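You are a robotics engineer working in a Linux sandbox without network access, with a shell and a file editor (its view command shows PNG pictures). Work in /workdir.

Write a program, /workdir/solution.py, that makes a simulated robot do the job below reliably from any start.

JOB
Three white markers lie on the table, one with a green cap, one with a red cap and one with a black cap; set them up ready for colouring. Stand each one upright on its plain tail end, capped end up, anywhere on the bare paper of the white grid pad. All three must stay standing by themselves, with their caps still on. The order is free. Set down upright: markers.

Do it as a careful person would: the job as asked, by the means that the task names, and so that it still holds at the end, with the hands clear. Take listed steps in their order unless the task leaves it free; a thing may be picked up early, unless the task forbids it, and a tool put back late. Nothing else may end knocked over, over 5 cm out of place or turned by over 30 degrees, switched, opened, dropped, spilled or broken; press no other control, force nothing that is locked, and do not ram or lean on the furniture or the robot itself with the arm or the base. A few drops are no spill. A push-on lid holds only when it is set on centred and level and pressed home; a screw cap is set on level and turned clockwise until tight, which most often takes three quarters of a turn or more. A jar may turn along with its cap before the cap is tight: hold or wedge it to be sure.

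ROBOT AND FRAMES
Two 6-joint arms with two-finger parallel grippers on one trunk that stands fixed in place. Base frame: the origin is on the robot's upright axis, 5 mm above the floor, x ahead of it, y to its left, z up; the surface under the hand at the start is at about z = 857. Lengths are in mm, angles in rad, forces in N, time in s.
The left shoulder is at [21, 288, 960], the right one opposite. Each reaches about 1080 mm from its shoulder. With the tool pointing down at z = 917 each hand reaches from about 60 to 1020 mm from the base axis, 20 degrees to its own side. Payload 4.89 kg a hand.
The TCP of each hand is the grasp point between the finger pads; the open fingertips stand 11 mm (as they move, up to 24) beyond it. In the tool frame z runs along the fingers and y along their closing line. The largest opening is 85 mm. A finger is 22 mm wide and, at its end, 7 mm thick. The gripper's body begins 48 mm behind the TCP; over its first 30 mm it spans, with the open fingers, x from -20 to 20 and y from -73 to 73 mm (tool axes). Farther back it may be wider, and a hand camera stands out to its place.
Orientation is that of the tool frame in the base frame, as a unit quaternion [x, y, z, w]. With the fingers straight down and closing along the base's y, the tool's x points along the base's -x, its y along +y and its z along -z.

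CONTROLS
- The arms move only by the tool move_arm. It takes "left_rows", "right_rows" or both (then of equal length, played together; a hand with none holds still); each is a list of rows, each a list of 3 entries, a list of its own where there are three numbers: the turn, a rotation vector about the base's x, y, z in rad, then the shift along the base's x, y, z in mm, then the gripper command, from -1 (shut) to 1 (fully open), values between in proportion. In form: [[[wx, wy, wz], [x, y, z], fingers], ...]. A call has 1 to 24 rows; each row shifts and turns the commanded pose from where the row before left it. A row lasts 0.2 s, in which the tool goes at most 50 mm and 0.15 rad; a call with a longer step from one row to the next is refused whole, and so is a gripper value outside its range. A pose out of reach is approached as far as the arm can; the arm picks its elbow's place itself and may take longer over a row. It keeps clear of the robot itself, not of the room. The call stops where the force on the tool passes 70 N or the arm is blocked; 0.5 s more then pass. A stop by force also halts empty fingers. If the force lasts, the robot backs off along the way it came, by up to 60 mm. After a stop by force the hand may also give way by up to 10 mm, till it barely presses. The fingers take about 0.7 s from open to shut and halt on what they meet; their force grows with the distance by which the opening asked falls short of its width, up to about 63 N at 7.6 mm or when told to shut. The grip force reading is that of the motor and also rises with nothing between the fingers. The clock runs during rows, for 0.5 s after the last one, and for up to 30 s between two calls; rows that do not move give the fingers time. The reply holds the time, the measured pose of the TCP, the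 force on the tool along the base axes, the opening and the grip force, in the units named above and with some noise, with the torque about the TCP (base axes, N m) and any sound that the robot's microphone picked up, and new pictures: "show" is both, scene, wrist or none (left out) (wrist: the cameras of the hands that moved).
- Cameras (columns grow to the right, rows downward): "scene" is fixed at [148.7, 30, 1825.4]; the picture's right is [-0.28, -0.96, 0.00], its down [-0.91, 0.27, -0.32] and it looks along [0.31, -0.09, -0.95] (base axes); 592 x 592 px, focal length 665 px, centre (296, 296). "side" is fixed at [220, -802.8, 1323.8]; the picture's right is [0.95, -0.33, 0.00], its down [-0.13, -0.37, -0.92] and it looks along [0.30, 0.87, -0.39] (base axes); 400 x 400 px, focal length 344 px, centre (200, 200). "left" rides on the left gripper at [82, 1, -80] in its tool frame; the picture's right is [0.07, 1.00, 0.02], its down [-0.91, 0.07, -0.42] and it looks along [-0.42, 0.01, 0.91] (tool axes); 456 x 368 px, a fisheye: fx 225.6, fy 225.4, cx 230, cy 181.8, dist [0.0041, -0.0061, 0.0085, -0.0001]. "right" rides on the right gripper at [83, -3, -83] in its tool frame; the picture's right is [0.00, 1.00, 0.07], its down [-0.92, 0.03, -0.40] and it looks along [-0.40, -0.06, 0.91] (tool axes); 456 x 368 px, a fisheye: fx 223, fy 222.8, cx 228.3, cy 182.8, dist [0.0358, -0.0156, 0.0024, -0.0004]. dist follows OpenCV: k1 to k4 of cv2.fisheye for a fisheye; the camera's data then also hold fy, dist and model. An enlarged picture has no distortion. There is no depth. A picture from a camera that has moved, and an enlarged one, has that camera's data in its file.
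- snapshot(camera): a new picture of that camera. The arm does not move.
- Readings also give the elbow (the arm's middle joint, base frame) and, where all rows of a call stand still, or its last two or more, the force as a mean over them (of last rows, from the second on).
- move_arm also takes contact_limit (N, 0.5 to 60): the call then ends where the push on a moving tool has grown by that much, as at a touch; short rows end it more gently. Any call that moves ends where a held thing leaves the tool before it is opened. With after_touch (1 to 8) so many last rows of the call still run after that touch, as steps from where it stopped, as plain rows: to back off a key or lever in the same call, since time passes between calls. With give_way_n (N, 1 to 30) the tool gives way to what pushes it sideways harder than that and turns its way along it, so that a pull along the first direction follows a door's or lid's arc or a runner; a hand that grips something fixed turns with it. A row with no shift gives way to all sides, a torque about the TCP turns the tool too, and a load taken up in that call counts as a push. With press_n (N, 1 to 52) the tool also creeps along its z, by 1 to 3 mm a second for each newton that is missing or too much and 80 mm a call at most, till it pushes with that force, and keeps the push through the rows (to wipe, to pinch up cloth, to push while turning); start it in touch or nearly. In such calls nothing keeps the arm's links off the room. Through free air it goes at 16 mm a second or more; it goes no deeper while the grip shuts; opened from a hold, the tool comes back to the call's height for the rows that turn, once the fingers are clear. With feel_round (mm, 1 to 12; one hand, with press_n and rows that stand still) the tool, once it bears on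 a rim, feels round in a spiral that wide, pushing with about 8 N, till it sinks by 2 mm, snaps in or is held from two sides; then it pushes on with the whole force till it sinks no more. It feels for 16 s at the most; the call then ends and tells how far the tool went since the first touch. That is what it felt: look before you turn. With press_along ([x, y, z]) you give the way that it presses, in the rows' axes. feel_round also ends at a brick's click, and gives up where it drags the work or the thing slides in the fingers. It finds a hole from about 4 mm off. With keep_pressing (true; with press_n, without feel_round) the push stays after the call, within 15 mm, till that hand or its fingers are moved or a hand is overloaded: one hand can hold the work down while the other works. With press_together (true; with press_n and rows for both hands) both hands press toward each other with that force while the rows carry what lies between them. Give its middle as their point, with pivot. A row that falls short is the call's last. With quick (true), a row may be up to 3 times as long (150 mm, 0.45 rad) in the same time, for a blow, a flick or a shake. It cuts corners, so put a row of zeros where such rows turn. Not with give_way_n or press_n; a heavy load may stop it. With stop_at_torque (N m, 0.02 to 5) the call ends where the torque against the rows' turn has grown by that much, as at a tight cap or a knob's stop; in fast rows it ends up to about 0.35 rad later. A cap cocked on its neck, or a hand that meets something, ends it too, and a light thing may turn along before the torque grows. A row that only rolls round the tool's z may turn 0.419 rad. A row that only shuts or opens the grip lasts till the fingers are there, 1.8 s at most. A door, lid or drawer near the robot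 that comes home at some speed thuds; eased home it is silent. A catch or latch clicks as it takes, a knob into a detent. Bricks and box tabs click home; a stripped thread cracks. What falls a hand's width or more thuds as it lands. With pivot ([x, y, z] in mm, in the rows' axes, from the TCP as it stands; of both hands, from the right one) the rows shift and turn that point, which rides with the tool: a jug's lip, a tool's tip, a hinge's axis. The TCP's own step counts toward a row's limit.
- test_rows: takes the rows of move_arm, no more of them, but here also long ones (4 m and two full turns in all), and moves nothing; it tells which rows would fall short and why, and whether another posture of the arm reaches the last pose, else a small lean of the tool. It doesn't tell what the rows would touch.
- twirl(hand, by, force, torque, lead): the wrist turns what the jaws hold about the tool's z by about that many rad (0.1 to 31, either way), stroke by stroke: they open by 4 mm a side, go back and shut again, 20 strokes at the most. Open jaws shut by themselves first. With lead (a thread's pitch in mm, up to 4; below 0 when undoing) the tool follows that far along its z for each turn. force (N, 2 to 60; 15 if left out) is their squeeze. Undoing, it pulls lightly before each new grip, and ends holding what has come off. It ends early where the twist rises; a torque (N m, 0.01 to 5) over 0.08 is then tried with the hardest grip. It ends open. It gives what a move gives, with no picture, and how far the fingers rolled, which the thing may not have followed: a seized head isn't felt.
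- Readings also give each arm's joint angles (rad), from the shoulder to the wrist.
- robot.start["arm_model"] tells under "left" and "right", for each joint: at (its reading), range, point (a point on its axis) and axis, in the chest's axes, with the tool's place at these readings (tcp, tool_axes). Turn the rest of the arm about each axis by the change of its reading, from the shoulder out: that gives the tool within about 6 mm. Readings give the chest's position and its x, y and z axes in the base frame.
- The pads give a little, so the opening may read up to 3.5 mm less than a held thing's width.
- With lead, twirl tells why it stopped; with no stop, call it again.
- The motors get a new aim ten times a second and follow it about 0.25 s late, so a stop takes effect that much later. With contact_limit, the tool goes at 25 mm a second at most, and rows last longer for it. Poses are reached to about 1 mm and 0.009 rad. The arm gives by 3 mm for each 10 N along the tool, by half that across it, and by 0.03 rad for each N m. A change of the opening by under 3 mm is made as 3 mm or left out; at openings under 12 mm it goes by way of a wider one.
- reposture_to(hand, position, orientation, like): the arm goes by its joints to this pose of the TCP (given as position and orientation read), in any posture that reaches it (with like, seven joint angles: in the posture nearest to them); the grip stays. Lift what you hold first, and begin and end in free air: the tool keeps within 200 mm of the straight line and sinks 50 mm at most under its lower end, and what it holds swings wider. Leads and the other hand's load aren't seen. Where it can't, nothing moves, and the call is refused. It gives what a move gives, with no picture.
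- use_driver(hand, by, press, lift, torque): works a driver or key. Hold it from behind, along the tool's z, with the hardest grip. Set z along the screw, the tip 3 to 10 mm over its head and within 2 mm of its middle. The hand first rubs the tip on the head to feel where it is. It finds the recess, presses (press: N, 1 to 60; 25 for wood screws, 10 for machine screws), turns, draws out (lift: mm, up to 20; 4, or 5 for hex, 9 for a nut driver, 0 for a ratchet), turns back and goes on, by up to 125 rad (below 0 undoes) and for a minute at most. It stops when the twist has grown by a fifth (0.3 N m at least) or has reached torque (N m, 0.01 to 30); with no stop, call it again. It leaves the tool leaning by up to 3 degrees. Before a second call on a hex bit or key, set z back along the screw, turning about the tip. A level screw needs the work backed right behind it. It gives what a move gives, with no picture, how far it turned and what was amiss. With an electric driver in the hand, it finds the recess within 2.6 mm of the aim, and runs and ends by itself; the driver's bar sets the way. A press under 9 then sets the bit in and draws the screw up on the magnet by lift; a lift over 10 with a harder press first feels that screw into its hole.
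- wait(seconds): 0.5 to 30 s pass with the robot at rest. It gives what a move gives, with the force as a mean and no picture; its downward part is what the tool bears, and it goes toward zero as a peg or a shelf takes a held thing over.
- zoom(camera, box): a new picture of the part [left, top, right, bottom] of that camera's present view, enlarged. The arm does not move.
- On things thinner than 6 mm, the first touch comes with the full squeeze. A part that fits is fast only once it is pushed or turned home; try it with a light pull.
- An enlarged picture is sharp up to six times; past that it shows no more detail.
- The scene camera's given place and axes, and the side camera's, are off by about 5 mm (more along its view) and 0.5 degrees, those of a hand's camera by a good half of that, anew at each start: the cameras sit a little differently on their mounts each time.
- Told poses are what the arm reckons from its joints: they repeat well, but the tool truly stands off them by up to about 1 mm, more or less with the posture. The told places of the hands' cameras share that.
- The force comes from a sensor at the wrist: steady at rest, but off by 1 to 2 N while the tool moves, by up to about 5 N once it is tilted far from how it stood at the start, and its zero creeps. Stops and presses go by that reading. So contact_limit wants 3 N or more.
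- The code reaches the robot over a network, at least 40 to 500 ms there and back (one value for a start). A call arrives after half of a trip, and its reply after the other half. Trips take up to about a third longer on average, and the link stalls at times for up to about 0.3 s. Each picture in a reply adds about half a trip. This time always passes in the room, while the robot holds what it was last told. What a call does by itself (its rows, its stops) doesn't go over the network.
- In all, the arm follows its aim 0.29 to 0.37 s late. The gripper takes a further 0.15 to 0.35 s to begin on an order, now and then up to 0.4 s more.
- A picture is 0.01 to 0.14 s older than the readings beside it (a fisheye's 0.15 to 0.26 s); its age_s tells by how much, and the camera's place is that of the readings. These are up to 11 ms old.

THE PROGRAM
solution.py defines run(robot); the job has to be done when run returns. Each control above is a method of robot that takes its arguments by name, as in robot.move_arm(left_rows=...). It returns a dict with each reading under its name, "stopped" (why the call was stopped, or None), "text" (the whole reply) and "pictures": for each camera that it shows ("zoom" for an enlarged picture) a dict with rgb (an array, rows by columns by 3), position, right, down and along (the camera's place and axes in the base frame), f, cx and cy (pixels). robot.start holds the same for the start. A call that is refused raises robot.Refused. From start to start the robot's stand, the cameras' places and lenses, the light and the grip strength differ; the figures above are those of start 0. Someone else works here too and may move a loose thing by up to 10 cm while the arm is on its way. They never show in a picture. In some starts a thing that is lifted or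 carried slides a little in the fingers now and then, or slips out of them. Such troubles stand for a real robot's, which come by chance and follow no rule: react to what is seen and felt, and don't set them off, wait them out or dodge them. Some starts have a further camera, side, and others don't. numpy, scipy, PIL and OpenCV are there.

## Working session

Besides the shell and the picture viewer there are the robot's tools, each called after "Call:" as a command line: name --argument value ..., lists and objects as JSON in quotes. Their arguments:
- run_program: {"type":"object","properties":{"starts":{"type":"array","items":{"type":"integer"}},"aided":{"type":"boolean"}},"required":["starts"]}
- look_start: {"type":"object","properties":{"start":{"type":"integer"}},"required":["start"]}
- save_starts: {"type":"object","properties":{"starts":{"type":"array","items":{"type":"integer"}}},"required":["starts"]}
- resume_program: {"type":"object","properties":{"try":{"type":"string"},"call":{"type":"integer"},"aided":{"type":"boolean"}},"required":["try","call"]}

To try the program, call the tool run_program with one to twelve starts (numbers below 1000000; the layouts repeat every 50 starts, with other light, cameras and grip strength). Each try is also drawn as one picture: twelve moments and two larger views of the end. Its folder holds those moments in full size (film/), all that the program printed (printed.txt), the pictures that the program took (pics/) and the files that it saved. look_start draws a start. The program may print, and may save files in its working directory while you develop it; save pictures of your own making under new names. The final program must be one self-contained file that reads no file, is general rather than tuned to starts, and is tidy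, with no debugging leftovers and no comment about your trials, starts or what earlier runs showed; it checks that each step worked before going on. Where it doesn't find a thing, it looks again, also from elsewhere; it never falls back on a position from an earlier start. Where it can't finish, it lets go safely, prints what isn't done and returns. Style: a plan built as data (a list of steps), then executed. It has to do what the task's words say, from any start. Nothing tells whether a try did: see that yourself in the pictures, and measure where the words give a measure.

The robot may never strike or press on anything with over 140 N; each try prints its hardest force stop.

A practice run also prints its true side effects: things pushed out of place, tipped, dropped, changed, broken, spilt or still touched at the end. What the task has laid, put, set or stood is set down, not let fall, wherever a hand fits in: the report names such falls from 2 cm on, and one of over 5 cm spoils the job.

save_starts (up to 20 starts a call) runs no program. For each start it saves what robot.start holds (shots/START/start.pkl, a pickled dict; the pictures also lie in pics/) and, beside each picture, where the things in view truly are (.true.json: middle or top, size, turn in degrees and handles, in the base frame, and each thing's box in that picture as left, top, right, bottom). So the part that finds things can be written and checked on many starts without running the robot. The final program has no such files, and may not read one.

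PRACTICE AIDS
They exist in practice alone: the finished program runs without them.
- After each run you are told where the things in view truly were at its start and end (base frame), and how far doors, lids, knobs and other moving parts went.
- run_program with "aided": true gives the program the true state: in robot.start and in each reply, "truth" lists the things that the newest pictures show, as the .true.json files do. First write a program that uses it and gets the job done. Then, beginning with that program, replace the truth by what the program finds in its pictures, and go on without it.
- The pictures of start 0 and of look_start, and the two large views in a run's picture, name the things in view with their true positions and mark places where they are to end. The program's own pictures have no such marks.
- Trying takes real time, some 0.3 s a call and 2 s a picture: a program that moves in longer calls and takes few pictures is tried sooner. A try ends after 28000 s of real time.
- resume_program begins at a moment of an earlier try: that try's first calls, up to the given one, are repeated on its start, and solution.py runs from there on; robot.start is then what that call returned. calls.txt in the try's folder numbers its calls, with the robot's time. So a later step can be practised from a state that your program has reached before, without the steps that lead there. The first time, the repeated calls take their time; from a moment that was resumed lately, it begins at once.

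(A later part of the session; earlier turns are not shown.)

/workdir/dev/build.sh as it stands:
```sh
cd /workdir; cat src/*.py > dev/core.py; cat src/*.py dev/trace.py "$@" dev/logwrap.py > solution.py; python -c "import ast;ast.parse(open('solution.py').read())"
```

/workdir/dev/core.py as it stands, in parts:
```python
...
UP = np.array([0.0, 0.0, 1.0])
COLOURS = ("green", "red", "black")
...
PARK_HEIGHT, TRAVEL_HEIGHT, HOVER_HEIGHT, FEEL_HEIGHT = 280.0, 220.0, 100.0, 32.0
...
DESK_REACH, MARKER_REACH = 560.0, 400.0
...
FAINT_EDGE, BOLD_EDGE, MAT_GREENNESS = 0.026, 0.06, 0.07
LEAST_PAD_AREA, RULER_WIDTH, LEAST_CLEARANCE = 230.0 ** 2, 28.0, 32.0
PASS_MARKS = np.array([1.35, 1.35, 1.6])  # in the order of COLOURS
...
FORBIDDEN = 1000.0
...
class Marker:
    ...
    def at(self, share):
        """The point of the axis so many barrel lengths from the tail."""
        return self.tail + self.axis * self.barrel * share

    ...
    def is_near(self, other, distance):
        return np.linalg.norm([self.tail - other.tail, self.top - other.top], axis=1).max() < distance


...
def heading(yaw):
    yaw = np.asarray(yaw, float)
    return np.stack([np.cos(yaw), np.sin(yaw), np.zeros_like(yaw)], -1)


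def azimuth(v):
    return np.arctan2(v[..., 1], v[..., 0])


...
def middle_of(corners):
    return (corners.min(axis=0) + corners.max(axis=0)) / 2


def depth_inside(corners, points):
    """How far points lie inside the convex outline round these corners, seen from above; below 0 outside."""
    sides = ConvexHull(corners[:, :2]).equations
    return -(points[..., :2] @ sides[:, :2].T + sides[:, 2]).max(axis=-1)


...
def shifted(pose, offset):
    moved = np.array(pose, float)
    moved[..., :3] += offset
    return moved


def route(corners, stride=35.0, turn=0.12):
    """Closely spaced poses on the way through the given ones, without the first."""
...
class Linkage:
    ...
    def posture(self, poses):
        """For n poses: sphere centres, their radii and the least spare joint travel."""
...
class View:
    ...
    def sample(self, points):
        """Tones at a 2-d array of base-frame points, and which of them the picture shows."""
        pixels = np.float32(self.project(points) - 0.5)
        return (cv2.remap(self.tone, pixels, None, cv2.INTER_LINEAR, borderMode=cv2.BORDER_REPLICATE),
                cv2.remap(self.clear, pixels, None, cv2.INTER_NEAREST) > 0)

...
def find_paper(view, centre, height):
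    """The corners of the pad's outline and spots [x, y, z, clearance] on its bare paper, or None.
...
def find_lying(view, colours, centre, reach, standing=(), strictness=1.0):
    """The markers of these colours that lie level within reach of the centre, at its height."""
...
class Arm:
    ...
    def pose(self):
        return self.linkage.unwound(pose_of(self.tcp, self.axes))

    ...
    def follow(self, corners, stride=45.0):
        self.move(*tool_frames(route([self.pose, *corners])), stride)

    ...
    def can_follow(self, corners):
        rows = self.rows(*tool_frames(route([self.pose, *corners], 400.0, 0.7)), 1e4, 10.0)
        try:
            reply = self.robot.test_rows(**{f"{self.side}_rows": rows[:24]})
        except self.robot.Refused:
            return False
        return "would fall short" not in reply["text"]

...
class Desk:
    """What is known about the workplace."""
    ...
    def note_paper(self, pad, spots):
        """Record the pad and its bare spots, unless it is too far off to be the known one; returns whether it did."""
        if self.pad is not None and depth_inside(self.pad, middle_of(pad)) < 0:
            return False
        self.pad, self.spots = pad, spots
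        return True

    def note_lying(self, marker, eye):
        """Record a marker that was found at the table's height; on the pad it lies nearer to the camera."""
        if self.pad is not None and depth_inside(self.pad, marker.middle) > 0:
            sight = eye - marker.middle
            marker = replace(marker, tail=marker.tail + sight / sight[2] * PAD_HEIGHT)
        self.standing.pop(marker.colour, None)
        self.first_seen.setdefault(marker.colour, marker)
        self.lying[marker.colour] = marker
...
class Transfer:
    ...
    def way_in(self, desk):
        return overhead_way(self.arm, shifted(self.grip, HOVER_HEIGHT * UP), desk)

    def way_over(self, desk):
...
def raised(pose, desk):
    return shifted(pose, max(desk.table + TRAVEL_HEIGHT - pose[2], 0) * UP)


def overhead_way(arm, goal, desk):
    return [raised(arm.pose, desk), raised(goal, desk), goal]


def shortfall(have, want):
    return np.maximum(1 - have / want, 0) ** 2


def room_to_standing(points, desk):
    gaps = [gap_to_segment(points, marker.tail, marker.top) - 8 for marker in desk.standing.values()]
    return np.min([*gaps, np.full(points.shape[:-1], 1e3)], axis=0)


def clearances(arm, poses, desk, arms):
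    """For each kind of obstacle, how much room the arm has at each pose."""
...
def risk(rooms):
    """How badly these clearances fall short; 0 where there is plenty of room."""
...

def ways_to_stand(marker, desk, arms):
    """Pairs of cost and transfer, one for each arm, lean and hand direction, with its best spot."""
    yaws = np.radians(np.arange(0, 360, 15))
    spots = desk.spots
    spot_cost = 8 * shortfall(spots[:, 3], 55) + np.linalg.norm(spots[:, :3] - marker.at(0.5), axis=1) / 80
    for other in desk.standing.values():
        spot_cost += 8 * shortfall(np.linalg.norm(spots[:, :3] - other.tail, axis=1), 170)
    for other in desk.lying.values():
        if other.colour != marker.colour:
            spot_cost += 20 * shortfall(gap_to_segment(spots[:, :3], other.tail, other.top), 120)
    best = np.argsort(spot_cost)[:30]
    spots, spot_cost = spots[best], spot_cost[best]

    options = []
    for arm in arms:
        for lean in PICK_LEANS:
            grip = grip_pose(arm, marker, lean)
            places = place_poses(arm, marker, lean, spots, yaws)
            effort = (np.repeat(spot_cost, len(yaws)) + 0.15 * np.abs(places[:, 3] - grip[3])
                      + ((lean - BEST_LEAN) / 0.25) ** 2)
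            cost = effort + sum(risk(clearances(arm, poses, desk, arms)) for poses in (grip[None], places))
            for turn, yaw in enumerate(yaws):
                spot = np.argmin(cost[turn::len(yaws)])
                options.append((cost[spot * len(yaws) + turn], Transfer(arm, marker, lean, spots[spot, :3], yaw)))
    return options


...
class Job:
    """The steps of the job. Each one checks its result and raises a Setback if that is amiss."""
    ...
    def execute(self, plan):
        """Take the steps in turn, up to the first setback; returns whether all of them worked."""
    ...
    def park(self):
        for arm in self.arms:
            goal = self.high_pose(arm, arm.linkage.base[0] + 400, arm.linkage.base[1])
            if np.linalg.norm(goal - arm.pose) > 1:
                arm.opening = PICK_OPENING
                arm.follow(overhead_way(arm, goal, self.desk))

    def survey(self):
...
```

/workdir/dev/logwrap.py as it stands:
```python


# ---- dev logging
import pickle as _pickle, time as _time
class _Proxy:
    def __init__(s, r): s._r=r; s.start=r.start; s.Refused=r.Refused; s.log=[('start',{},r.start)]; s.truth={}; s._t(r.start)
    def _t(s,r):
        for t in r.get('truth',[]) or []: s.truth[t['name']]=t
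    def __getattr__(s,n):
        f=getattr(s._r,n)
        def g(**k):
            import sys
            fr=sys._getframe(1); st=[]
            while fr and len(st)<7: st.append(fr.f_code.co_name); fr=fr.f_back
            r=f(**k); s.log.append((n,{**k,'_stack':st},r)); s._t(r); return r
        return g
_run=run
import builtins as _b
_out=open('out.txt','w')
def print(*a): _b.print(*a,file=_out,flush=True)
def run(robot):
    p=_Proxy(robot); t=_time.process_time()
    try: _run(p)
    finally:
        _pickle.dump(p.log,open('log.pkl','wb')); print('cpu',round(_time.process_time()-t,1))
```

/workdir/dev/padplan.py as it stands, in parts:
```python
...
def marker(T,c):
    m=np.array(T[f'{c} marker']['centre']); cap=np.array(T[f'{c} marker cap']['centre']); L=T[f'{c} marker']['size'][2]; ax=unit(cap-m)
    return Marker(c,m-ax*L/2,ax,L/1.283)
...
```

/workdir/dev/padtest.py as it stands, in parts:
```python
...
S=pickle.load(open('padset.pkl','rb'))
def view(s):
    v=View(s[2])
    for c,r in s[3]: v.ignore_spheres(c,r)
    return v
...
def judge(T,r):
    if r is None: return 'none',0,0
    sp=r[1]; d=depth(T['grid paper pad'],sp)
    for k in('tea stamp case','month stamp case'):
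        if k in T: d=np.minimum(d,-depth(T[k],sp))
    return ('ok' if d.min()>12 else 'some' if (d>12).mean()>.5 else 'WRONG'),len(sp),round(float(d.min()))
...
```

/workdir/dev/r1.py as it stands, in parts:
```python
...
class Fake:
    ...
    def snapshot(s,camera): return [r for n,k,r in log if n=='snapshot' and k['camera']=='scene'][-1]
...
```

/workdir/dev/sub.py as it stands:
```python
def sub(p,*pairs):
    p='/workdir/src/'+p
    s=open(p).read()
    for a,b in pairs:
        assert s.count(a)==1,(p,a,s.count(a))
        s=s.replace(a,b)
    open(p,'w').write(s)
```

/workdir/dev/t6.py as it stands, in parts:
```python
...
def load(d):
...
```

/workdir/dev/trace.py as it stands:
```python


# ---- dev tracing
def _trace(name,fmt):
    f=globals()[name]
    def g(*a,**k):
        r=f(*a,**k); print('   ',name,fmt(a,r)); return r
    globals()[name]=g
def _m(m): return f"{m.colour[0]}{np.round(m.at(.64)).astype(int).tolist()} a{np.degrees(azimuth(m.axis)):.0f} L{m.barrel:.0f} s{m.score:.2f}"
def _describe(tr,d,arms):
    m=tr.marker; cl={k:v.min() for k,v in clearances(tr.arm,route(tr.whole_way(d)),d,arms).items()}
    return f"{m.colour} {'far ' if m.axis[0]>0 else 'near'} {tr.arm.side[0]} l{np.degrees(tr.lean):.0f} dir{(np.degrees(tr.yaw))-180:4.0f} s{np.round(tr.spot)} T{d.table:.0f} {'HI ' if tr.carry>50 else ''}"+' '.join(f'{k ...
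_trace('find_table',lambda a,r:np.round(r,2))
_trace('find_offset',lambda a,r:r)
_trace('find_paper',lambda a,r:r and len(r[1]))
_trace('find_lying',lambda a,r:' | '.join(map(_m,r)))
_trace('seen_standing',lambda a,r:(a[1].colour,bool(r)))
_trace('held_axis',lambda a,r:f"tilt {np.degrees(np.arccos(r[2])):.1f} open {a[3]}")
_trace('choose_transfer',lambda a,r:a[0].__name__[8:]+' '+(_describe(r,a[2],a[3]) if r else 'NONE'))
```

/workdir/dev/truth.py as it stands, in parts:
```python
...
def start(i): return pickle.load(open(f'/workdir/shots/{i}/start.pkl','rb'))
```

```bash
cd /workdir/dev && cat > marktest.py <<'EOF'
from padtest import *
from padplan import marker
def case(i):
    s=S[i]; T=s[4]; P=T['grid paper pad']; v=view(s); out=[]
    ms={c:marker(T,c) for c in COLOURS if f'{c} marker' in T and f'{c} marker cap' in T}
    centre=np.array([P['centre'][0]-150,P['centre'][1],P['foot_top_z'][1]])
    F={m.colour:m for m in find_lying(v,COLOURS,centre,MARKER_REACH)}
    for c in COLOURS:
        m=ms.get(c); vis=m is not None and v.sample(np.array([[m.at(x)+d for x in np.linspace(-.1,1.4,10) for d in([0,12,0],[0,-12,0])]]))[1].all()
        f=F.get(c)
        kind=('hit' if m is not None and f.is_near(m,35) else 'GHOST') if f else ('MISS' if vis else 'hidden')
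        out.append((s[0],c,kind,bool(vis),round(float(f.score),2) if f else 0))
    return out
if __name__=='__main__':
    cv2.setNumThreads(1)
    I=[i for i,s in enumerate(S) if s[1]=='start' and int(s[0][1:])>=40]
    with Pool(2) as p: R=sum(p.map(case,I),[])
    print(Counter(r[2] for r in R)); print([r for r in R if r[2] in('MISS','GHOST')][:20])
    for c in COLOURS: print(c,np.percentile([r[4] for r in R if r[1]==c and r[2]=='hit' and r[3]],[0,2,10,50]))
EOF
time python marktest.py
```

```text
Counter({'hit': 188, 'GHOST': 112})
[('s40', 'green', 'GHOST', False, 1.89), ('s40', 'black', 'GHOST', False, 1.56), ('s41', 'red', 'GHOST', False, 1.91), ('s7015', 'red', 'GHOST', False, 1.92), ('s7015', 'black', 'GHOST', False, 1.54), ('s7219', 'green', 'GHOST', False, 1.88), ('s7219', 'black', 'GHOST', False, 1.51), ('s7529', 'red', 'GHOST', False, 1.94), ('s7631', 'green', 'GHOST', False, 1.76), ('s7631', 'red', 'GHOST', False, 1.92), ('s7631', 'black', 'GHOST', False, 1.51), ('s7736', 'red', 'GHOST', False, 1.85), ('s8221', 'black', 'GHOST', False, 1.57), ('s8325', 'green', 'GHOST', False, 1.95), ('s8325', 'red', 'GHOST', False, 1.95), ('s8325', 'black', 'GHOST', False, 1.61), ('s8537', 'green', 'GHOST', False, 1.83), ('s8639', 'black', 'GHOST', False, 1.51), ('s10204', 'green', 'GHOST', False, 1.78), ('s10204', 'red', 'GHOST', False, 1.91)]
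green [1.58   1.6722 1.751  1.865 ]
red [1.67   1.6954 1.82   1.93  ]
black [1.35   1.4044 1.45   1.515 ]
real	5m49.059s
user	8m31.992s
sys	2m27.354s
```

```bash
cd /workdir/dev && cat > marktest.py <<'EOF'
from padtest import *
def case(i):
    s=S[i]; T=s[4]; P=T['grid paper pad']; v=view(s); out=[]
    centre=np.array([P['centre'][0]-150,P['centre'][1],P['foot_top_z'][1]])
    F={m.colour:m for m in find_lying(v,COLOURS,centre,MARKER_REACH)}
    for c in COLOURS:
        t=T.get(f'{c} marker'); f=F.get(c)
        e=np.linalg.norm(f.middle-t['centre']) if f and t else -1
        kind='notruth' if not t else 'MISS' if not f else 'hit' if e<35 else 'GHOST'
        out.append((s[0],c,kind,round(float(e)),round(float(f.score),2) if f else 0))
    return out
if __name__=='__main__':
    cv2.setNumThreads(1)
    I=[i for i,s in enumerate(S) if s[1]=='start' and int(s[0][1:])>=40]
    with Pool(2) as p: R=sum(p.map(case,I),[])
    print(Counter(r[2] for r in R)); print([r for r in R if r[2] in('MISS','GHOST')][:20])
    for c in COLOURS: print(c,np.percentile([r[4] for r in R if r[1]==c],[0,2,10,50]),max(r[3] for r in R if r[1]==c))
EOF
time OMP_NUM_THREADS=1 OPENBLAS_NUM_THREADS=1 python marktest.py
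```

```text
Counter({'hit': 300})
[]
green [1.58   1.6698 1.76   1.875 ] 20
red [1.61   1.6798 1.84   1.93  ] 22
black [1.35   1.4196 1.45   1.52  ] 21
real	5m45.868s
user	8m29.290s
sys	2m24.763s
```

```bash
cd /workdir/dev && python - <<'EOF'
from sub import sub
sub('60_job.py',('''                arm.follow(overhead_way(arm, goal, self.desk))
''','''                arm.follow(way_home(arm, goal, self.desk, self.arms))
'''))
sub('50_plan.py',('''        return overhead_way(self.arm, shifted(self.grip, HOVER_HEIGHT * UP), desk)
''','''        hover = shifted(self.grip, HOVER_HEIGHT * UP)
        return [raised(self.arm.pose, desk), raised(hover, desk), hover]
'''),
('''def overhead_way(arm, goal, desk):
    return [raised(arm.pose, desk), raised(goal, desk), goal]


''',''),
('''def ways_to_stand(marker, desk, arms):''','''def way_home(arm, goal, desk, arms):
    """Up and across to a high pose. An arm near full stretch rises on a slant, if nothing stands in its way."""
    top = raised(arm.pose, desk)
    inward = heading(azimuth(arm.linkage.base - top[:3]))
    for way in ([shifted(top, slant * inward), goal] for slant in (0, 60, 150)):
        room = clearances(arm, route([arm.pose, *way]), desk, arms)["standing"].min()
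        if risk({"standing": room}) < FORBIDDEN and arm.can_follow(way):
            return way
    return [top, goal]


def ways_to_stand(marker, desk, arms):'''))
EOF
cd /workdir && cat src/*.py > dev/core.py && cat > dev/parkdbg.py <<'EOF'


def run(robot):
    import pickle
    st=pickle.load(open('/workdir/shots/8811/start.pkl','rb')) if False else None
    robot.start['pictures']={s:robot.snapshot(camera=s)['pictures'][s] for s in('left','right')}
    job=Job(robot); job.desk.table=812.; job.middle=np.array([520.,0,1000])
    job.desk.pad=np.array([[610,-190,818],[610,260,818],[900,260,818],[900,-190,818.]])
    print(job.execute([('park',),('survey',)]), job.arms[0].pose, job.desk.lying.keys(), middle_of(job.desk.pad))
EOF
cat src/*.py dev/parkdbg.py > solution.py; grep -n "open_area" src/*.py
```

```text
src/50_plan.py:15:    def open_area(self):
src/50_plan.py:144:        "clutter": off_block(depth_inside(desk.open_area, centres), height - TALL_THINGS),
```

```bash
cd /workdir/dev && python - <<'EOF'
from sub import sub
sub('50_plan.py',('''        room = clearances(arm, route([arm.pose, *way]), desk, arms)["standing"].min()
        if risk({"standing": room}) < FORBIDDEN and arm.can_follow(way):
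''','''        centres, radii, _ = arm.linkage.posture(route([arm.pose, *way]))
        if np.all(room_to_standing(centres, desk) > radii) and arm.can_follow(way):
'''))
import pickle
st=pickle.load(open('/workdir/shots/8811/start.pkl','rb'))
s=open('parkdbg.py').read().replace("    import pickle\n","").replace("    st=pickle.load(open('/workdir/shots/8811/start.pkl','rb')) if False else None\n",f"    robot.start.setdefault('arm_model',{st['arm_model']!r})\n")
open('parkdbg.py','w').write(s)
EOF
cd /workdir && cat src/*.py > dev/core.py; cat src/*.py dev/parkdbg.py > solution.py
```

```text
(no output)
```

Call:
resume_program --try "020_start8811" --call 70

```text
start 8811: the program ran to its end; ended at 196 s after 28 calls; force stops 0; side effects: none; picture: runs/027_start8811/film.png
truly, at the start (base frame, mm): green marker middle [493.0, -142.0, 820.0], turned 90.0 degrees; grid paper pad middle [757.0, 40.0, 817.0], turned -86.0 degrees; red marker middle [474.0, 139.0, 820.0], turned 94.0 degrees; black marker middle [479.0, -20.0, 820.0], turned 85.0 degrees; green marker cap middle [553.0, -145.0, 820.0], turned 94.0 degrees; tumbler middle [560.0, -373.0, 862.0], turned -172.0 degrees; red marker cap middle [534.0, 140.0, 820.0], turned 98.0 degrees; black marker cap middle [539.0, -29.0, 820.0], turned 88.0 degrees; round greeting stamp middle [727.0, -414.0, 820.0], turned 94.0 degrees; stamp positioner lid middle [725.0, -430.0, 825.0], turned to -0.0 degrees (shut 0.0, open 174.0); stamp positioner middle [733.0, -430.0, 818.0], turned -86.0 degrees; tea stamp case sleeve middle [828.0, 196.0, 834.0], turned to -0.0 degrees (shut 0.0, open 5.0); tea stamp case lid middle [828.0, 191.0, 832.0], turned to -0.0 degrees (shut 0.0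, open 90.0); tea stamp case middle [828.0, 195.0, 823.0], turned -86.0 degrees; tea stamp case spine middle [822.0, 266.0, 827.0], turned to -0.0 degrees (shut 0.0, open 90.0); month stamp case spine middle [847.0, -50.0, 827.0], turned to -0.0 degrees (shut 0.0, open 90.0)
truly, at the end (base frame, mm): green marker middle [493.0, -142.0, 820.0], turned 90.0 degrees; grid paper pad middle [757.0, 40.0, 817.0], turned -86.0 degrees; red marker middle [620.0, 398.0, 887.0], turned 30.0 degrees; black marker middle [479.0, -20.0, 820.0], turned 85.0 degrees; red marker cap middle [620.0, 398.0, 947.0], turned 30.0 degrees; tumbler middle [560.0, -373.0, 862.0], turned -172.0 degrees; garden stamp case middle [679.0, 448.0, 819.0], turned -84.0 degrees; garden stamp case spine middle [671.0, 528.0, 816.0], turned to 90.0 degrees (shut 0.0, open 90.0); stamp positioner lid middle [725.0, -430.0, 825.0], turned to -0.0 degrees (shut 0.0, open 174.0); round greeting stamp middle [727.0, -414.0, 820.0], turned 94.0 degrees; stamp positioner middle [733.0, -430.0, 818.0], turned -86.0 degrees; garden stamp case sleeve middle [663.0, 607.0, 815.0], turned to -0.0 degrees (shut 0.0, open 5.0); garden stamp case lid middle [662.0, 612.0, 818.0], turned to 90.0 degrees (shut 0.0, open 90.0); red ink pad lid middle [695.0, -601.0, 829.0], turned to -0.0 degrees (shut 0.0, open 118.0); green marker cap middle [553.0, -145.0, 820.0], turned 94.0 degrees; red ink pad middle [696.0, -602.0, 820.0], turned -126.0 degrees
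truly, parts that move: stamp positioner lid turns from 0 (shut) to 174 (open) degrees: -0 at the start, -0 to -0 on the way, -0 at the end; tea stamp case sleeve turns from 0 (shut) to 5 (open) degrees: -0 at the start, -0 to -0 on the way, -0 at the end; tea stamp case lid turns from 0 (shut) to 90 (open) degrees: -0 at the start, -0 to -0 on the way, -0 at the end; tea stamp case spine turns from 0 (shut) to 90 (open) degrees: -0 at the start, -0 to -0 on the way, -0 at the end; month stamp case spine turns from 0 (shut) to 90 (open) degrees: -0 at the start, -0 to -0 on the way, -0 at the end; garden stamp case spine turns from 0 (shut) to 90 (open) degrees: 90 at the start, 90 to 90 on the way, 90 at the end; garden stamp case sleeve turns from 0 (shut) to 5 (open) degrees: -0 at the start, -0 to -0 on the way, -0 at the end; garden stamp case lid turns from 0 (shut) to 90 (open) degrees: 90 at the start, 90 to 90 on the way, 90 at the end
True [ 459.9         420.         1092.            3.14159265    0.        ] dict_keys(['green', 'black']) [795.  41. 818.]
```

```bash
cd /workdir && cat > dev/moved.py <<'EOF'


_note=Desk.note_lying; _n=Counter()
def _note2(self,marker,eye):
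    _n[marker.colour]+=1
    if _n[marker.colour]<=2:
        off={1:[-30,85,0],2:[10,-28,0]}[_n[marker.colour]]
        marker=replace(marker,tail=marker.tail+off,axis=heading(azimuth(marker.axis)+0.2))
    _note(self,marker,eye)
Desk.note_lying=_note2
EOF
sh dev/build.sh dev/moved.py
```

```text
(no output)
```

Call:
run_program --starts '[8811,8116]' --aided true

```text
start 8811: the program ran to its end; ended at 187 s after 96 calls; force stops 0; side effects: none; picture: runs/028_start8811/film.png
truly, at the start (base frame, mm): green marker middle [493.0, -142.0, 820.0], turned 90.0 degrees; grid paper pad middle [757.0, 40.0, 817.0], turned -86.0 degrees; red marker middle [474.0, 139.0, 820.0], turned 94.0 degrees; black marker middle [479.0, -20.0, 820.0], turned 85.0 degrees; green marker cap middle [553.0, -145.0, 820.0], turned 94.0 degrees; tumbler middle [560.0, -373.0, 862.0], turned -172.0 degrees; red marker cap middle [534.0, 140.0, 820.0], turned 98.0 degrees; black marker cap middle [539.0, -29.0, 820.0], turned 88.0 degrees; round greeting stamp middle [727.0, -414.0, 820.0], turned 94.0 degrees; stamp positioner lid middle [725.0, -430.0, 825.0], turned to -0.0 degrees (shut 0.0, open 174.0); stamp positioner middle [733.0, -430.0, 818.0], turned -86.0 degrees; tea stamp case sleeve middle [828.0, 196.0, 834.0], turned to -0.0 degrees (shut 0.0, open 5.0); tea stamp case lid middle [828.0, 191.0, 832.0], turned to -0.0 degrees (shut 0.0, open 90.0); tea stamp case middle [828.0, 195.0, 823.0], turned -86.0 degrees; tea stamp case spine middle [822.0, 266.0, 827.0], turned to -0.0 degrees (shut 0.0, open 90.0); month stamp case spine middle [847.0, -50.0, 827.0], turned to -0.0 degrees (shut 0.0, open 90.0)
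truly, at the end (base frame, mm): green marker middle [671.0, -150.0, 888.0], turned -45.0 degrees; grid paper pad middle [757.0, 40.0, 817.0], turned -86.0 degrees; red marker middle [642.0, 183.0, 888.0], turned 0.0 degrees; black marker middle [657.0, 23.0, 888.0], turned 0.0 degrees; tumbler middle [560.0, -373.0, 862.0], turned -172.0 degrees; red marker cap middle [642.0, 183.0, 948.0], turned 0.0 degrees; garden stamp case middle [679.0, 449.0, 819.0], turned -84.0 degrees; green marker cap middle [671.0, -151.0, 948.0], turned -45.0 degrees; garden stamp case spine middle [671.0, 528.0, 816.0], turned to 90.0 degrees (shut 0.0, open 90.0); stamp positioner lid middle [725.0, -430.0, 825.0], turned to -0.0 degrees (shut 0.0, open 174.0); round greeting stamp middle [727.0, -414.0, 820.0], turned 94.0 degrees; stamp positioner middle [733.0, -430.0, 818.0], turned -86.0 degrees; garden stamp case sleeve middle [663.0, 607.0, 815.0], turned to -0.0 degrees (shut 0.0, open 5.0); garden stamp case lid middle [662.0, 612.0, 818.0], turned to 90.0 degrees (shut 0.0, open 90.0); red ink pad lid middle [695.0, -601.0, 829.0], turned to -0.0 degrees (shut 0.0, open 118.0); red ink pad middle [696.0, -602.0, 820.0], turned -126.0 degrees
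truly, parts that move: stamp positioner lid turns from 0 (shut) to 174 (open) degrees: -0 at the start, -0 to -0 on the way, -0 at the end; tea stamp case sleeve turns from 0 (shut) to 5 (open) degrees: -0 at the start, -0 to -0 on the way, -0 at the end; tea stamp case lid turns from 0 (shut) to 90 (open) degrees: -0 at the start, -0 to -0 on the way, -0 at the end; tea stamp case spine turns from 0 (shut) to 90 (open) degrees: -0 at the start, -0 to -0 on the way, -0 at the end; month stamp case spine turns from 0 (shut) to 90 (open) degrees: -0 at the start, -0 to -0 on the way, -0 at the end; red ink pad lid turns from 0 (shut) to 118 (open) degrees: -0 at the start, -0 to -0 on the way, -0 at the end; garden stamp case spine turns from 0 (shut) to 90 (open) degrees: 90 at the start, 90 to 90 on the way, 90 at the end; garden stamp case sleeve turns from 0 (shut) to 5 (open) degrees: -0 at the start, -0 to -0 on the way, -0 at the end

start 8116: the program ran to its end; ended at 223 s after 123 calls; force stops 0; side effects: none; picture: runs/028_start8116/film.png
truly, at the start (base frame, mm): green marker middle [679.0, 68.0, 741.0], turned 91.0 degrees; grid paper pad middle [936.0, 44.0, 738.0], turned -94.0 degrees; red marker middle [666.0, -126.0, 741.0], turned 80.0 degrees; black marker middle [692.0, 160.0, 741.0], turned 91.0 degrees; red marker cap middle [718.0, -137.0, 741.0], turned 83.0 degrees; black marker cap middle [745.0, 158.0, 741.0], turned 94.0 degrees; green marker cap middle [733.0, 66.0, 741.0], turned 94.0 degrees; round greeting stamp middle [849.0, -352.0, 742.0], turned 86.0 degrees; stamp positioner lid middle [844.0, -366.0, 745.0], turned to -0.0 degrees (shut 0.0, open 174.0); stamp positioner middle [852.0, -366.0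, 740.0], turned -94.0 degrees; garden stamp case middle [921.0, 415.0, 740.0], turned -93.0 degrees; red ink pad lid middle [799.0, -510.0, 749.0], turned to -0.0 degrees (shut 0.0, open 118.0); red ink pad middle [800.0, -510.0, 741.0], turned -85.0 degrees
truly, at the end (base frame, mm): green marker middle [861.0, 61.0, 802.0], turned 18.0 degrees; grid paper pad middle [936.0, 44.0, 738.0], turned -94.0 degrees; red marker middle [862.0, 172.0, 802.0], turned 17.0 degrees; black marker middle [860.0, -85.0, 802.0], turned 30.0 degrees
truly, parts that move: stamp positioner lid turns from 0 (shut) to 174 (open) degrees: -0 at the start, -0 to -0 on the way, -0 at the end; red ink pad lid turns from 0 (shut) to 118 (open) degrees: -0 at the start, -0 to -0 on the way, -0 at the end; garden stamp case spine turns from 0 (shut) to 90 (open) degrees: 90 at the start, 90 to 90 on the way, 90 at the end; month stamp case spine turns from 0 (shut) to 90 (open) degrees: -0 at the start, -0 to -0 on the way, -0 at the end; garden stamp case sleeve turns from 0 (shut) to 5 (open) degrees: -0 at the start, -0 to -0 on the way, -0 at the end; garden stamp case lid turns from 0 (shut) to 90 (open) degrees: 90 at the start, 90 to 90 on the way, 90 at the end; tea stamp case spine turns from 0 (shut) to 90 (open) degrees: -0 at the start, -0 to -0 on the way, -0 at the end; month stamp case sleeve turns from 0 (shut) to 5 (open) degrees: 0 at the start, 0 to 0 on the way, 0 at the end
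```

```bash
cd /workdir && cat src/*.py > solution.py; for s in 8811 8116; do grep -v "seen_standing\|held_axis" runs/028_start$s/out.txt | cut -c1-150; echo; done
```

```text
    find_table [817.26   0.91]
    find_offset [3. 0. 0.]
    find_paper 143
    find_lying g[491, -145, 824] a-2 L117 s1.88 | r[471, 139, 824] a2 L117 s1.86 | b[476, -22, 824] a-8 L113 s1.52
    choose_transfer stand green far  l l30 dir   0 s[669. -50. 823.] T817 
    choose_transfer stand black far  r l30 dir   0 s[653.  94. 823.] T817 
    choose_transfer stand red far  l l30 dir  15 s[653. 142. 823.] T817 cl-5.4
    choose_transfer stand green far  l l30 dir   0 s[669. -50. 823.] T817 
    find_lying 
Setback in step reach_for: the green marker is not where it was seen
    find_paper 140
    find_lying g[491, -145, 824] a-2 L117 s1.88 | r[471, 139, 824] a2 L117 s1.85 | b[476, -22, 824] a-8 L113 s1.51
    choose_transfer stand black far  l l30 dir   0 s[659.  -8. 823.] T817 
    choose_transfer stand red far  l l30 dir  15 s[659. 104. 823.] T817 
    choose_transfer stand green far  l l35 dir   0 s[ 675. -120.  823.] T817 jo0.21 cl-2.3
    choose_transfer stand black far  l l30 dir   0 s[659.  -8. 823.] T817 
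    find_lying b[481, -20, 824] a-7 L117 s1.62
    choose_transfer stand black far  r l30 dir   0 s[659.  24. 823.] T817 
    find_lying b[486, -18, 824] a-8 L117 s1.63
    find_lying b[485, -19, 824] a-8 L117 s1.66
    find_paper 58
    find_lying g[489, -145, 820] a-3 L117 s1.88 | r[469, 140, 820] a2 L117 s1.87
    choose_transfer stand red far  r l30 dir   0 s[643. 184. 819.] T813 
    find_lying r[480, 142, 820] a1 L117 s2.02
    find_lying r[479, 142, 820] a1 L120 s2.02
    find_paper 21
    find_lying g[489, -144, 819] a-3 L117 s1.88
    choose_transfer stand green far  l l25 dir -45 s[ 673. -151.  819.] T813 cl-9.6
    find_lying g[494, -141, 819] a-2 L120 s1.96
    find_lying g[495, -141, 819] a-3 L120 s1.95
    find_paper 15
All three markers stand on the pad.
cpu 37.2

    find_table [723.58   0.77]
    find_table [7.2455e+02 6.5000e-01]
    find_table [733.22   0.84]
    find_offset [ 0. -6.  0.]
    find_paper 105
    find_lying r[670, -128, 740] a-13 L102 s1.90 | g[683, 66, 740] a-2 L102 s1.76 | b[696, 158, 740] a-3 L99 s1.57
    choose_transfer stand red far  r l30 dir -15 s[867.  20. 739.] T733 cl21
    choose_transfer stand green far  l l30 dir  15 s[867. 132. 739.] T733 
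    choose_transfer stand black far  l l30 dir  30 s[867. 180. 739.] T733 cl-9
    choose_transfer stand red far  r l30 dir -15 s[867.  20. 739.] T733 cl21
    find_lying 
Setback in step reach_for: the red marker is not where it was seen
    find_paper 100
    find_lying r[671, -128, 740] a-13 L102 s1.91 | g[683, 66, 740] a-2 L102 s1.76 | b[696, 159, 740] a-3 L99 s1.57
    choose_transfer stand green far  l l30 dir  15 s[861.  43. 739.] T733 jo0.2
    choose_transfer stand black far  l l30 dir  30 s[861. 123. 739.] T733 
    choose_transfer stand red far  r l35 dir -30 s[861. -85. 739.] T733 cl-11
    choose_transfer stand green far  l l30 dir  15 s[861.  43. 739.] T733 jo0.2
    find_lying g[683, 66, 740] a-2 L102 s1.86
    choose_transfer stand green far  l l25 dir  15 s[861.  59. 739.] T733 
    find_lying g[683, 66, 740] a-2 L102 s1.85
    find_lying g[683, 66, 740] a-3 L102 s1.87
    find_paper 65
    find_lying r[671, -128, 741] a-13 L102 s1.91 | b[696, 158, 741] a-3 L99 s1.56
    choose_transfer stand black far  l l30 dir  15 s[861. -84. 741.] T735 
    find_lying b[696, 158, 741] a-2 L102 s1.53
    find_lying b[696, 159, 741] a-2 L102 s1.50
Setback in step carry: stopped in row 5 (left hand): the held thing left the tool; the commanded pose is now the measured one
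    find_paper 67
    find_lying r[671, -128, 741] a-13 L102 s1.89 | b[708, 145, 741] a0 L99 s1.51
    choose_transfer stand black far  l l30 dir  15 s[861. -85. 741.] T735 cl20
    choose_transfer stand red far  r l35 dir -30 s[861. -85. 741.] T735 cl-8.9
    choose_transfer stand black far  l l30 dir  15 s[861. -85. 741.] T735 cl20
    find_lying b[708, 144, 741] a0 L102 s1.53
    find_lying b[709, 145, 741] a0 L102 s1.48
    find_paper 17
    find_lying r[671, -128, 741] a-13 L102 s1.90
    choose_transfer stand red far  r l35 dir  15 s[861. 172. 741.] T735 cl-8.9
    find_lying r[669, -127, 741] a-14 L102 s1.98
    find_lying r[669, -127, 741] a-14 L102 s2.00
    find_paper 8
All three markers stand on the pad.
cpu 47.4
```

```bash
cd /workdir/dev && python - <<'EOF'
from sub import sub
sub('50_plan.py',('''        """Record the pad and its bare spots, unless it is too far off to be the known one; returns whether it did."""
        if self.pad is not None and depth_inside(self.pad, middle_of(pad)) < 0:
            return False
''','''        """Record the pad and its bare spots, unless it is too far off to be the known one; returns whether it did.

        While the pad lies still, spots that markers now hide or shade are kept as a second choice.
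        """
        if self.pad is not None:
            if depth_inside(self.pad, middle_of(pad)) < 0:
                return False
            if np.linalg.norm((middle_of(pad) - middle_of(self.pad))[:2]) < 12:
                hidden = self.spots[cdist(self.spots[:, :2], spots[:, :2]).min(axis=1) > 12]
                hidden = hidden[hidden[:, 3] >= FAIR_CLEARANCE]
                hidden[:, 3] = FAIR_CLEARANCE
                spots = np.vstack([spots, hidden])
'''),
('shortfall(spots[:, 3], 55)','shortfall(spots[:, 3], GOOD_CLEARANCE)'))
sub('00_head.py',('LEAST_PAD_AREA, RULER_WIDTH, LEAST_CLEARANCE = 230.0 ** 2, 28.0, 32.0','LEAST_PAD_AREA, RULER_WIDTH = 230.0 ** 2, 28.0\nLEAST_CLEARANCE, FAIR_CLEARANCE, GOOD_CLEARANCE = 32.0, 40.0, 55.0'))
EOF
cat ../src/*.py > core.py; awk 'length>120{print FILENAME": "FNR}' ../src/*.py
cat > padseq.py <<'EOF'
from padtest import *
def seq(run):
    d=Desk(); out=[]; prev=None
    for s in S:
        if s[0].split(':')[0]==run and s[1]=='scene' and len(out)<5:
            r=find_paper(view(s),s[5],s[4]['grid paper pad']['foot_top_z'][1])
            mv=0 if d.pad is None else np.linalg.norm((middle_of(r[0])-middle_of(d.pad))[:2])
            d.note_paper(*r); out.append((mv,len(r[1]),*judge(s[4],(d.pad,d.spots))[1:]))
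    return out
if __name__=='__main__':
    runs=sorted({s[0].split(':')[0] for s in S if s[1]=='scene'})
    with Pool(2) as p: R=np.array(sum(p.map(seq,runs),[]))
    for k,n in enumerate(['shift','fresh','merged','true clearance']): print(n,np.round(np.percentile(R[:,k],[0,5,50,95,100])))
EOF
OMP_NUM_THREADS=1 python padseq.py
```

```text
shift [0. 0. 0. 1. 5.]
fresh [  5.  33.  94. 160. 181.]
merged [ 76.  93. 134. 165. 181.]
true clearance [16. 16. 28. 34. 36.]
```

```bash
cd /workdir && cat src/*.py > solution.py && python -c "import solution" && (python -m pyflakes solution.py 2>&1 | head -3); wc -l solution.py; tail -c 200 solution.py
```

```text
python3.13: No module named pyflakes
1082 solution.py
 and (plan := build_plan(job)):
        ready = job.execute(plan) or any(job.execute(RECOVERY) for _ in range(MOST_RECOVERIES))
        if not ready:
            job.execute(RETREAT)
    job.report()
```

Call:
run_program --starts '[20011,20142,20243,20344,20445,20546,20647,20748,20849,20903,21007,21109]'

```text
start 20011: the program ran to its end; ended at 161 s after 80 calls; force stops 0; side effects: none; picture: runs/029_start20011/film.png
truly, at the start (base frame, mm): green marker middle [493.0, -142.0, 820.0], turned 90.0 degrees; grid paper pad middle [757.0, 40.0, 817.0], turned -86.0 degrees; red marker middle [474.0, 139.0, 820.0], turned 94.0 degrees; black marker middle [479.0, -20.0, 820.0], turned 85.0 degrees; red marker cap middle [534.0, 140.0, 820.0], turned 98.0 degrees; green marker cap middle [553.0, -145.0, 820.0], turned 94.0 degrees; black marker cap middle [539.0, -29.0, 820.0], turned 88.0 degrees; tumbler middle [560.0, -373.0, 862.0], turned -172.0 degrees; tea stamp case sleeve middle [828.0, 196.0, 834.0], turned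 to -0.0 degrees (shut 0.0, open 5.0); tea stamp case lid middle [828.0, 191.0, 832.0], turned to -0.0 degrees (shut 0.0, open 90.0); tea stamp case middle [828.0, 195.0, 823.0], turned -86.0 degrees; tea stamp case spine middle [822.0, 266.0, 827.0], turned to -0.0 degrees (shut 0.0, open 90.0); garden stamp case middle [679.0, 449.0, 819.0], turned -84.0 degrees; round greeting stamp middle [727.0, -414.0, 820.0], turned 94.0 degrees; stamp positioner lid middle [725.0, -430.0, 825.0], turned to -0.0 degrees (shut 0.0, open 174.0); stamp positioner middle [733.0, -430.0, 818.0], turned -86.0 degrees
truly, at the end (base frame, mm): green marker middle [676.0, -132.0, 888.0], turned -30.0 degrees; grid paper pad middle [757.0, 40.0, 817.0], turned -86.0 degrees; red marker middle [658.0, 187.0, 888.0], turned 0.0 degrees; black marker middle [660.0, 12.0, 888.0], turned 0.0 degrees; tumbler middle [560.0, -373.0, 862.0], turned -172.0 degrees; red marker cap middle [658.0, 187.0, 948.0], turned 0.0 degrees; garden stamp case middle [679.0, 449.0, 819.0], turned -84.0 degrees; garden stamp case spine middle [671.0, 528.0, 816.0], turned to 90.0 degrees (shut 0.0, open 90.0); stamp positioner lid middle [725.0, -430.0, 825.0], turned to -0.0 degrees (shut 0.0, open 174.0); green marker cap middle [676.0, -132.0, 948.0], turned -30.0 degrees; round greeting stamp middle [727.0, -414.0, 820.0], turned 94.0 degrees; stamp positioner middle [733.0, -430.0, 818.0], turned -86.0 degrees; garden stamp case sleeve middle [663.0, 607.0, 815.0], turned to -0.0 degrees (shut 0.0, open 5.0); garden stamp case lid middle [662.0, 612.0, 818.0], turned to 90.0 degrees (shut 0.0, open 90.0); red ink pad lid middle [695.0, -601.0, 829.0], turned to -0.0 degrees (shut 0.0, open 118.0);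 red ink pad middle [696.0, -602.0, 820.0], turned -126.0 degrees
truly, parts that move: tea stamp case sleeve turns from 0 (shut) to 5 (open) degrees: -0 at the start, -0 to -0 on the way, -0 at the end; tea stamp case lid turns from 0 (shut) to 90 (open) degrees: -0 at the start, -0 to -0 on the way, -0 at the end; tea stamp case spine turns from 0 (shut) to 90 (open) degrees: -0 at the start, -0 to -0 on the way, -0 at the end; stamp positioner lid turns from 0 (shut) to 174 (open) degrees: -0 at the start, -0 to -0 on the way, -0 at the end; month stamp case spine turns from 0 (shut) to 90 (open) degrees: -0 at the start, -0 to -0 on the way, -0 at the end; garden stamp case spine turns from 0 (shut) to 90 (open) degrees: 90 at the start, 90 to 90 on the way, 90 at the end; garden stamp case sleeve turns from 0 (shut) to 5 (open) degrees: -0 at the start, -0 to -0 on the way, -0 at the end; garden stamp case lid turns from 0 (shut) to 90 (open) degrees: 90 at the start, 90 to 90 on the way, 90 at the end
All three markers stand on the pad.

start 20142: the program ran to its end; ended at 373 s after 167 calls; force stops 0; side effects: none; picture: runs/029_start20142/film.png
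truly, at the start (base frame, mm): green marker middle [407.0, -197.0, 761.0], turned 73.0 degrees; grid paper pad middle [722.0, -20.0, 758.0], turned -94.0 degrees; red marker middle [435.0, -10.0, 761.0], turned 99.0 degrees; black marker middle [439.0, 157.0, 761.0], turned 93.0 degrees; garden stamp case middle [706.0, 401.0, 760.0], turned -93.0 degrees; garden stamp case spine middle [710.0, 482.0, 757.0], turned to 90.0 degrees (shut 0.0, open 90.0); green marker cap middle [464.0, -218.0, 761.0], turned 76.0 degrees; tea stamp case spine middle [821.0, 196.0, 768.0], turned to -0.0 degrees (shut 0.0, open 90.0); desk mat middle [837.0, 472.0, 755.0], turned -94.0 degrees; moth stamp middle [888.0, 401.0, 757.0], turned -96.0 degrees; tea stamp case sleeve middle [816.0, 126.0, 775.0], turned to -0.0 degrees (shut 0.0, open 5.0); tea stamp case lid middle [815.0, 121.0, 773.0], turned to -0.0 degrees (shut 0.0, open 90.0); garden stamp case sleeve middle [713.0, 562.0, 756.0], turned to -0.0 degrees (shut 0.0, open 5.0); tea stamp case middle [816.0, 125.0, 764.0], turned -94.0 degrees; garden stamp case lid middle [714.0, 567.0, 758.0], turned to 90.0 degrees (shut 0.0, open 90.0); best-wishes stamp middle [937.0, 396.0, 757.0], turned -96.0 degrees
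truly, at the end (base frame, mm): green marker middle [610.0, -199.0, 830.0], turned -130.0 degrees; grid paper pad middle [722.0, -20.0, 758.0], turned -94.0 degrees; red marker middle [624.0, -54.0, 830.0], turned -60.0 degrees; black marker middle [644.0, 122.0, 830.0], turned 0.0 degrees; green marker cap middle [610.0, -199.0, 890.0], turned -130.0 degrees; stamp positioner lid middle [617.0, -485.0, 766.0], turned to -0.0 degrees (shut 0.0, open 174.0); round greeting stamp middle [622.0, -470.0, 762.0], turned 86.0 degrees; stamp positioner middle [625.0, -486.0, 760.0], turned -94.0 degrees; red ink pad lid middle [568.0, -649.0, 770.0], turned to -0.0 degrees (shut 0.0, open 118.0); black marker cap middle [644.0, 122.0, 890.0], turned 0.0 degrees; garden stamp case middle [706.0, 401.0, 760.0], turned -93.0 degrees; red ink pad middle [569.0, -649.0, 761.0], turned -85.0 degrees; garden stamp case spine middle [710.0, 482.0, 757.0], turned to 90.0 degrees (shut 0.0, open 90.0); garden stamp case sleeve middle [713.0, 562.0, 756.0], turned to -0.0 degrees (shut 0.0, open 5.0); garden stamp case lid middle [714.0, 567.0, 758.0], turned to 90.0 degrees (shut 0.0, open 90.0); black ink cube lid middle [714.0, -620.0, 773.0], turned -86.0 degrees
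truly, parts that move: garden stamp case spine turns from 0 (shut) to 90 (open) degrees: 90 at the start, 90 to 90 on the way, 90 at the end; tea stamp case spine turns from 0 (shut) to 90 (open) degrees: -0 at the start, -0 to -0 on the way, -0 at the end; tea stamp case sleeve turns from 0 (shut) to 5 (open) degrees: -0 at the start, -0 to -0 on the way, -0 at the end; tea stamp case lid turns from 0 (shut) to 90 (open) degrees: -0 at the start, -0 to -0 on the way, -0 at the end; garden stamp case sleeve turns from 0 (shut) to 5 (open) degrees: -0 at the start, -0 to -0 on the way, -0 at the end; garden stamp case lid turns from 0 (shut) to 90 (open) degrees: 90 at the start, 90 to 90 on the way, 90 at the end; month stamp case spine turns from 0 (shut) to 90 (open) degrees: -0 at the start, -0 to -0 on the way, -0 at the end; stamp positioner lid turns from 0 (shut) to 174 (open) degrees: -0 at the start, -0 to -0 on the way, -0 at the end
Setback in step carry: stopped in row 5 (right hand): the held thing left the tool; the commanded pose is now the measured one
Setback in step carry: stopped in row 5 (left hand): the held thing left the tool; the commanded pose is now the measured one
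Setback in step carry: stopped in row 8 (right hand): the held thing left the tool; the commanded pose is now the measured one
Setback in step carry: stopped in row 7 (left hand): the held thing left the tool; the commanded pose is now the measured one
Setback in step carry: stopped in row 7 (left hand): the held thing left the tool; the commanded pose is now the measured one
All three markers stand on the pad.

start 20243: the program ran to its end; ended at 165 s after 80 calls; force stops 0; side effects: none; picture: runs/029_start20243/film.png
truly, at the start (base frame, mm): green marker middle [392.0, -138.0, 749.0], turned 69.0 degrees; grid paper pad middle [685.0, -2.0, 745.0], turned -94.0 degrees; red marker middle [431.0, 133.0, 749.0], turned 100.0 degrees; black marker middle [405.0, -19.0, 749.0], turned 76.0 degrees; red marker cap middle [490.0, 140.0, 749.0], turned 103.0 degrees; green marker cap middle [446.0, -162.0, 749.0], turned 72.0 degrees; black marker cap middle [461.0, -36.0, 749.0], turned 79.0 degrees; tea stamp case sleeve middle [777.0, 139.0, 762.0], turned to -0.0 degrees (shut 0.0, open 5.0); tea stamp case lid middle [776.0, 134.0, 760.0], turned to -0.0 degrees (shut 0.0, open 90.0); tea stamp case spine middle [782.0, 207.0, 755.0], turned to -0.0 degrees (shut 0.0, open 90.0); round greeting stamp middle [588.0, -437.0, 749.0], turned 86.0 degrees; tea stamp case middle [777.0, 138.0, 751.0], turned -94.0 degrees; stamp positioner lid middle [583.0, -452.0, 753.0], turned to -0.0 degrees (shut 0.0, open 174.0); month stamp case spine middle [758.0, -102.0, 755.0], turned to -0.0 degrees (shut 0.0, open 90.0); garden stamp case middle [670.0, 405.0, 747.0], turned -93.0 degrees; stamp positioner middle [591.0, -453.0, 747.0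], turned -94.0 degrees
truly, at the end (base frame, mm): green marker middle [578.0, -157.0, 815.0], turned -15.0 degrees; grid paper pad middle [685.0, -2.0, 745.0], turned -94.0 degrees; red marker middle [610.0, 148.0, 815.0], turned 15.0 degrees; black marker middle [588.0, -61.0, 815.0], turned -16.0 degrees; stamp positioner lid middle [583.0, -452.0, 753.0], turned to -0.0 degrees (shut 0.0, open 174.0); round greeting stamp middle [588.0, -437.0, 749.0], turned 86.0 degrees; stamp positioner middle [591.0, -453.0, 747.0], turned -94.0 degrees; green marker cap middle [578.0, -157.0, 874.0], turned -15.0 degrees; red ink pad lid middle [526.0, -613.0, 757.0], turned to -0.0 degrees (shut 0.0, open 118.0); red marker cap middle [610.0, 148.0, 874.0], turned 15.0 degrees; red ink pad middle [527.0, -613.0, 749.0], turned -71.0 degrees; garden stamp case middle [670.0, 405.0, 747.0], turned -93.0 degrees; garden stamp case spine middle [674.0, 484.0, 745.0], turned to 90.0 degrees (shut 0.0, open 90.0); garden stamp case sleeve middle [678.0, 561.0, 744.0], turned to -0.0 degrees (shut 0.0, open 5.0); garden stamp case lid middle [678.0, 566.0, 746.0], turned to 90.0 degrees (shut 0.0, open 90.0); black ink cube lid middle [705.0, -569.0, 760.0], turned -44.0 degrees
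truly, parts that move: tea stamp case sleeve turns from 0 (shut) to 5 (open) degrees: -0 at the start, -0 to -0 on the way, -0 at the end; tea stamp case lid turns from 0 (shut) to 90 (open) degrees: -0 at the start, -0 to -0 on the way, -0 at the end; tea stamp case spine turns from 0 (shut) to 90 (open) degrees: -0 at the start, -0 to -0 on the way, -0 at the end; stamp positioner lid turns from 0 (shut) to 174 (open) degrees: -0 at the start, -0 to -0 on the way, -0 at the end; month stamp case spine turns from 0 (shut) to 90 (open) degrees: -0 at the start, -0 to -0 on the way, -0 at the end; garden stamp case spine turns from 0 (shut) to 90 (open) degrees: 90 at the start, 90 to 90 on the way, 90 at the end; garden stamp case sleeve turns from 0 (shut) to 5 (open) degrees: -0 at the start, -0 to -0 on the way, -0 at the end; garden stamp case lid turns from 0 (shut) to 90 (open) degrees: 90 at the start, 90 to 90 on the way, 90 at the end
All three markers stand on the pad.

start 20344: the program ran to its end; ended at 184 s after 78 calls; force stops 0; side effects: none; picture: runs/029_start20344/film.png
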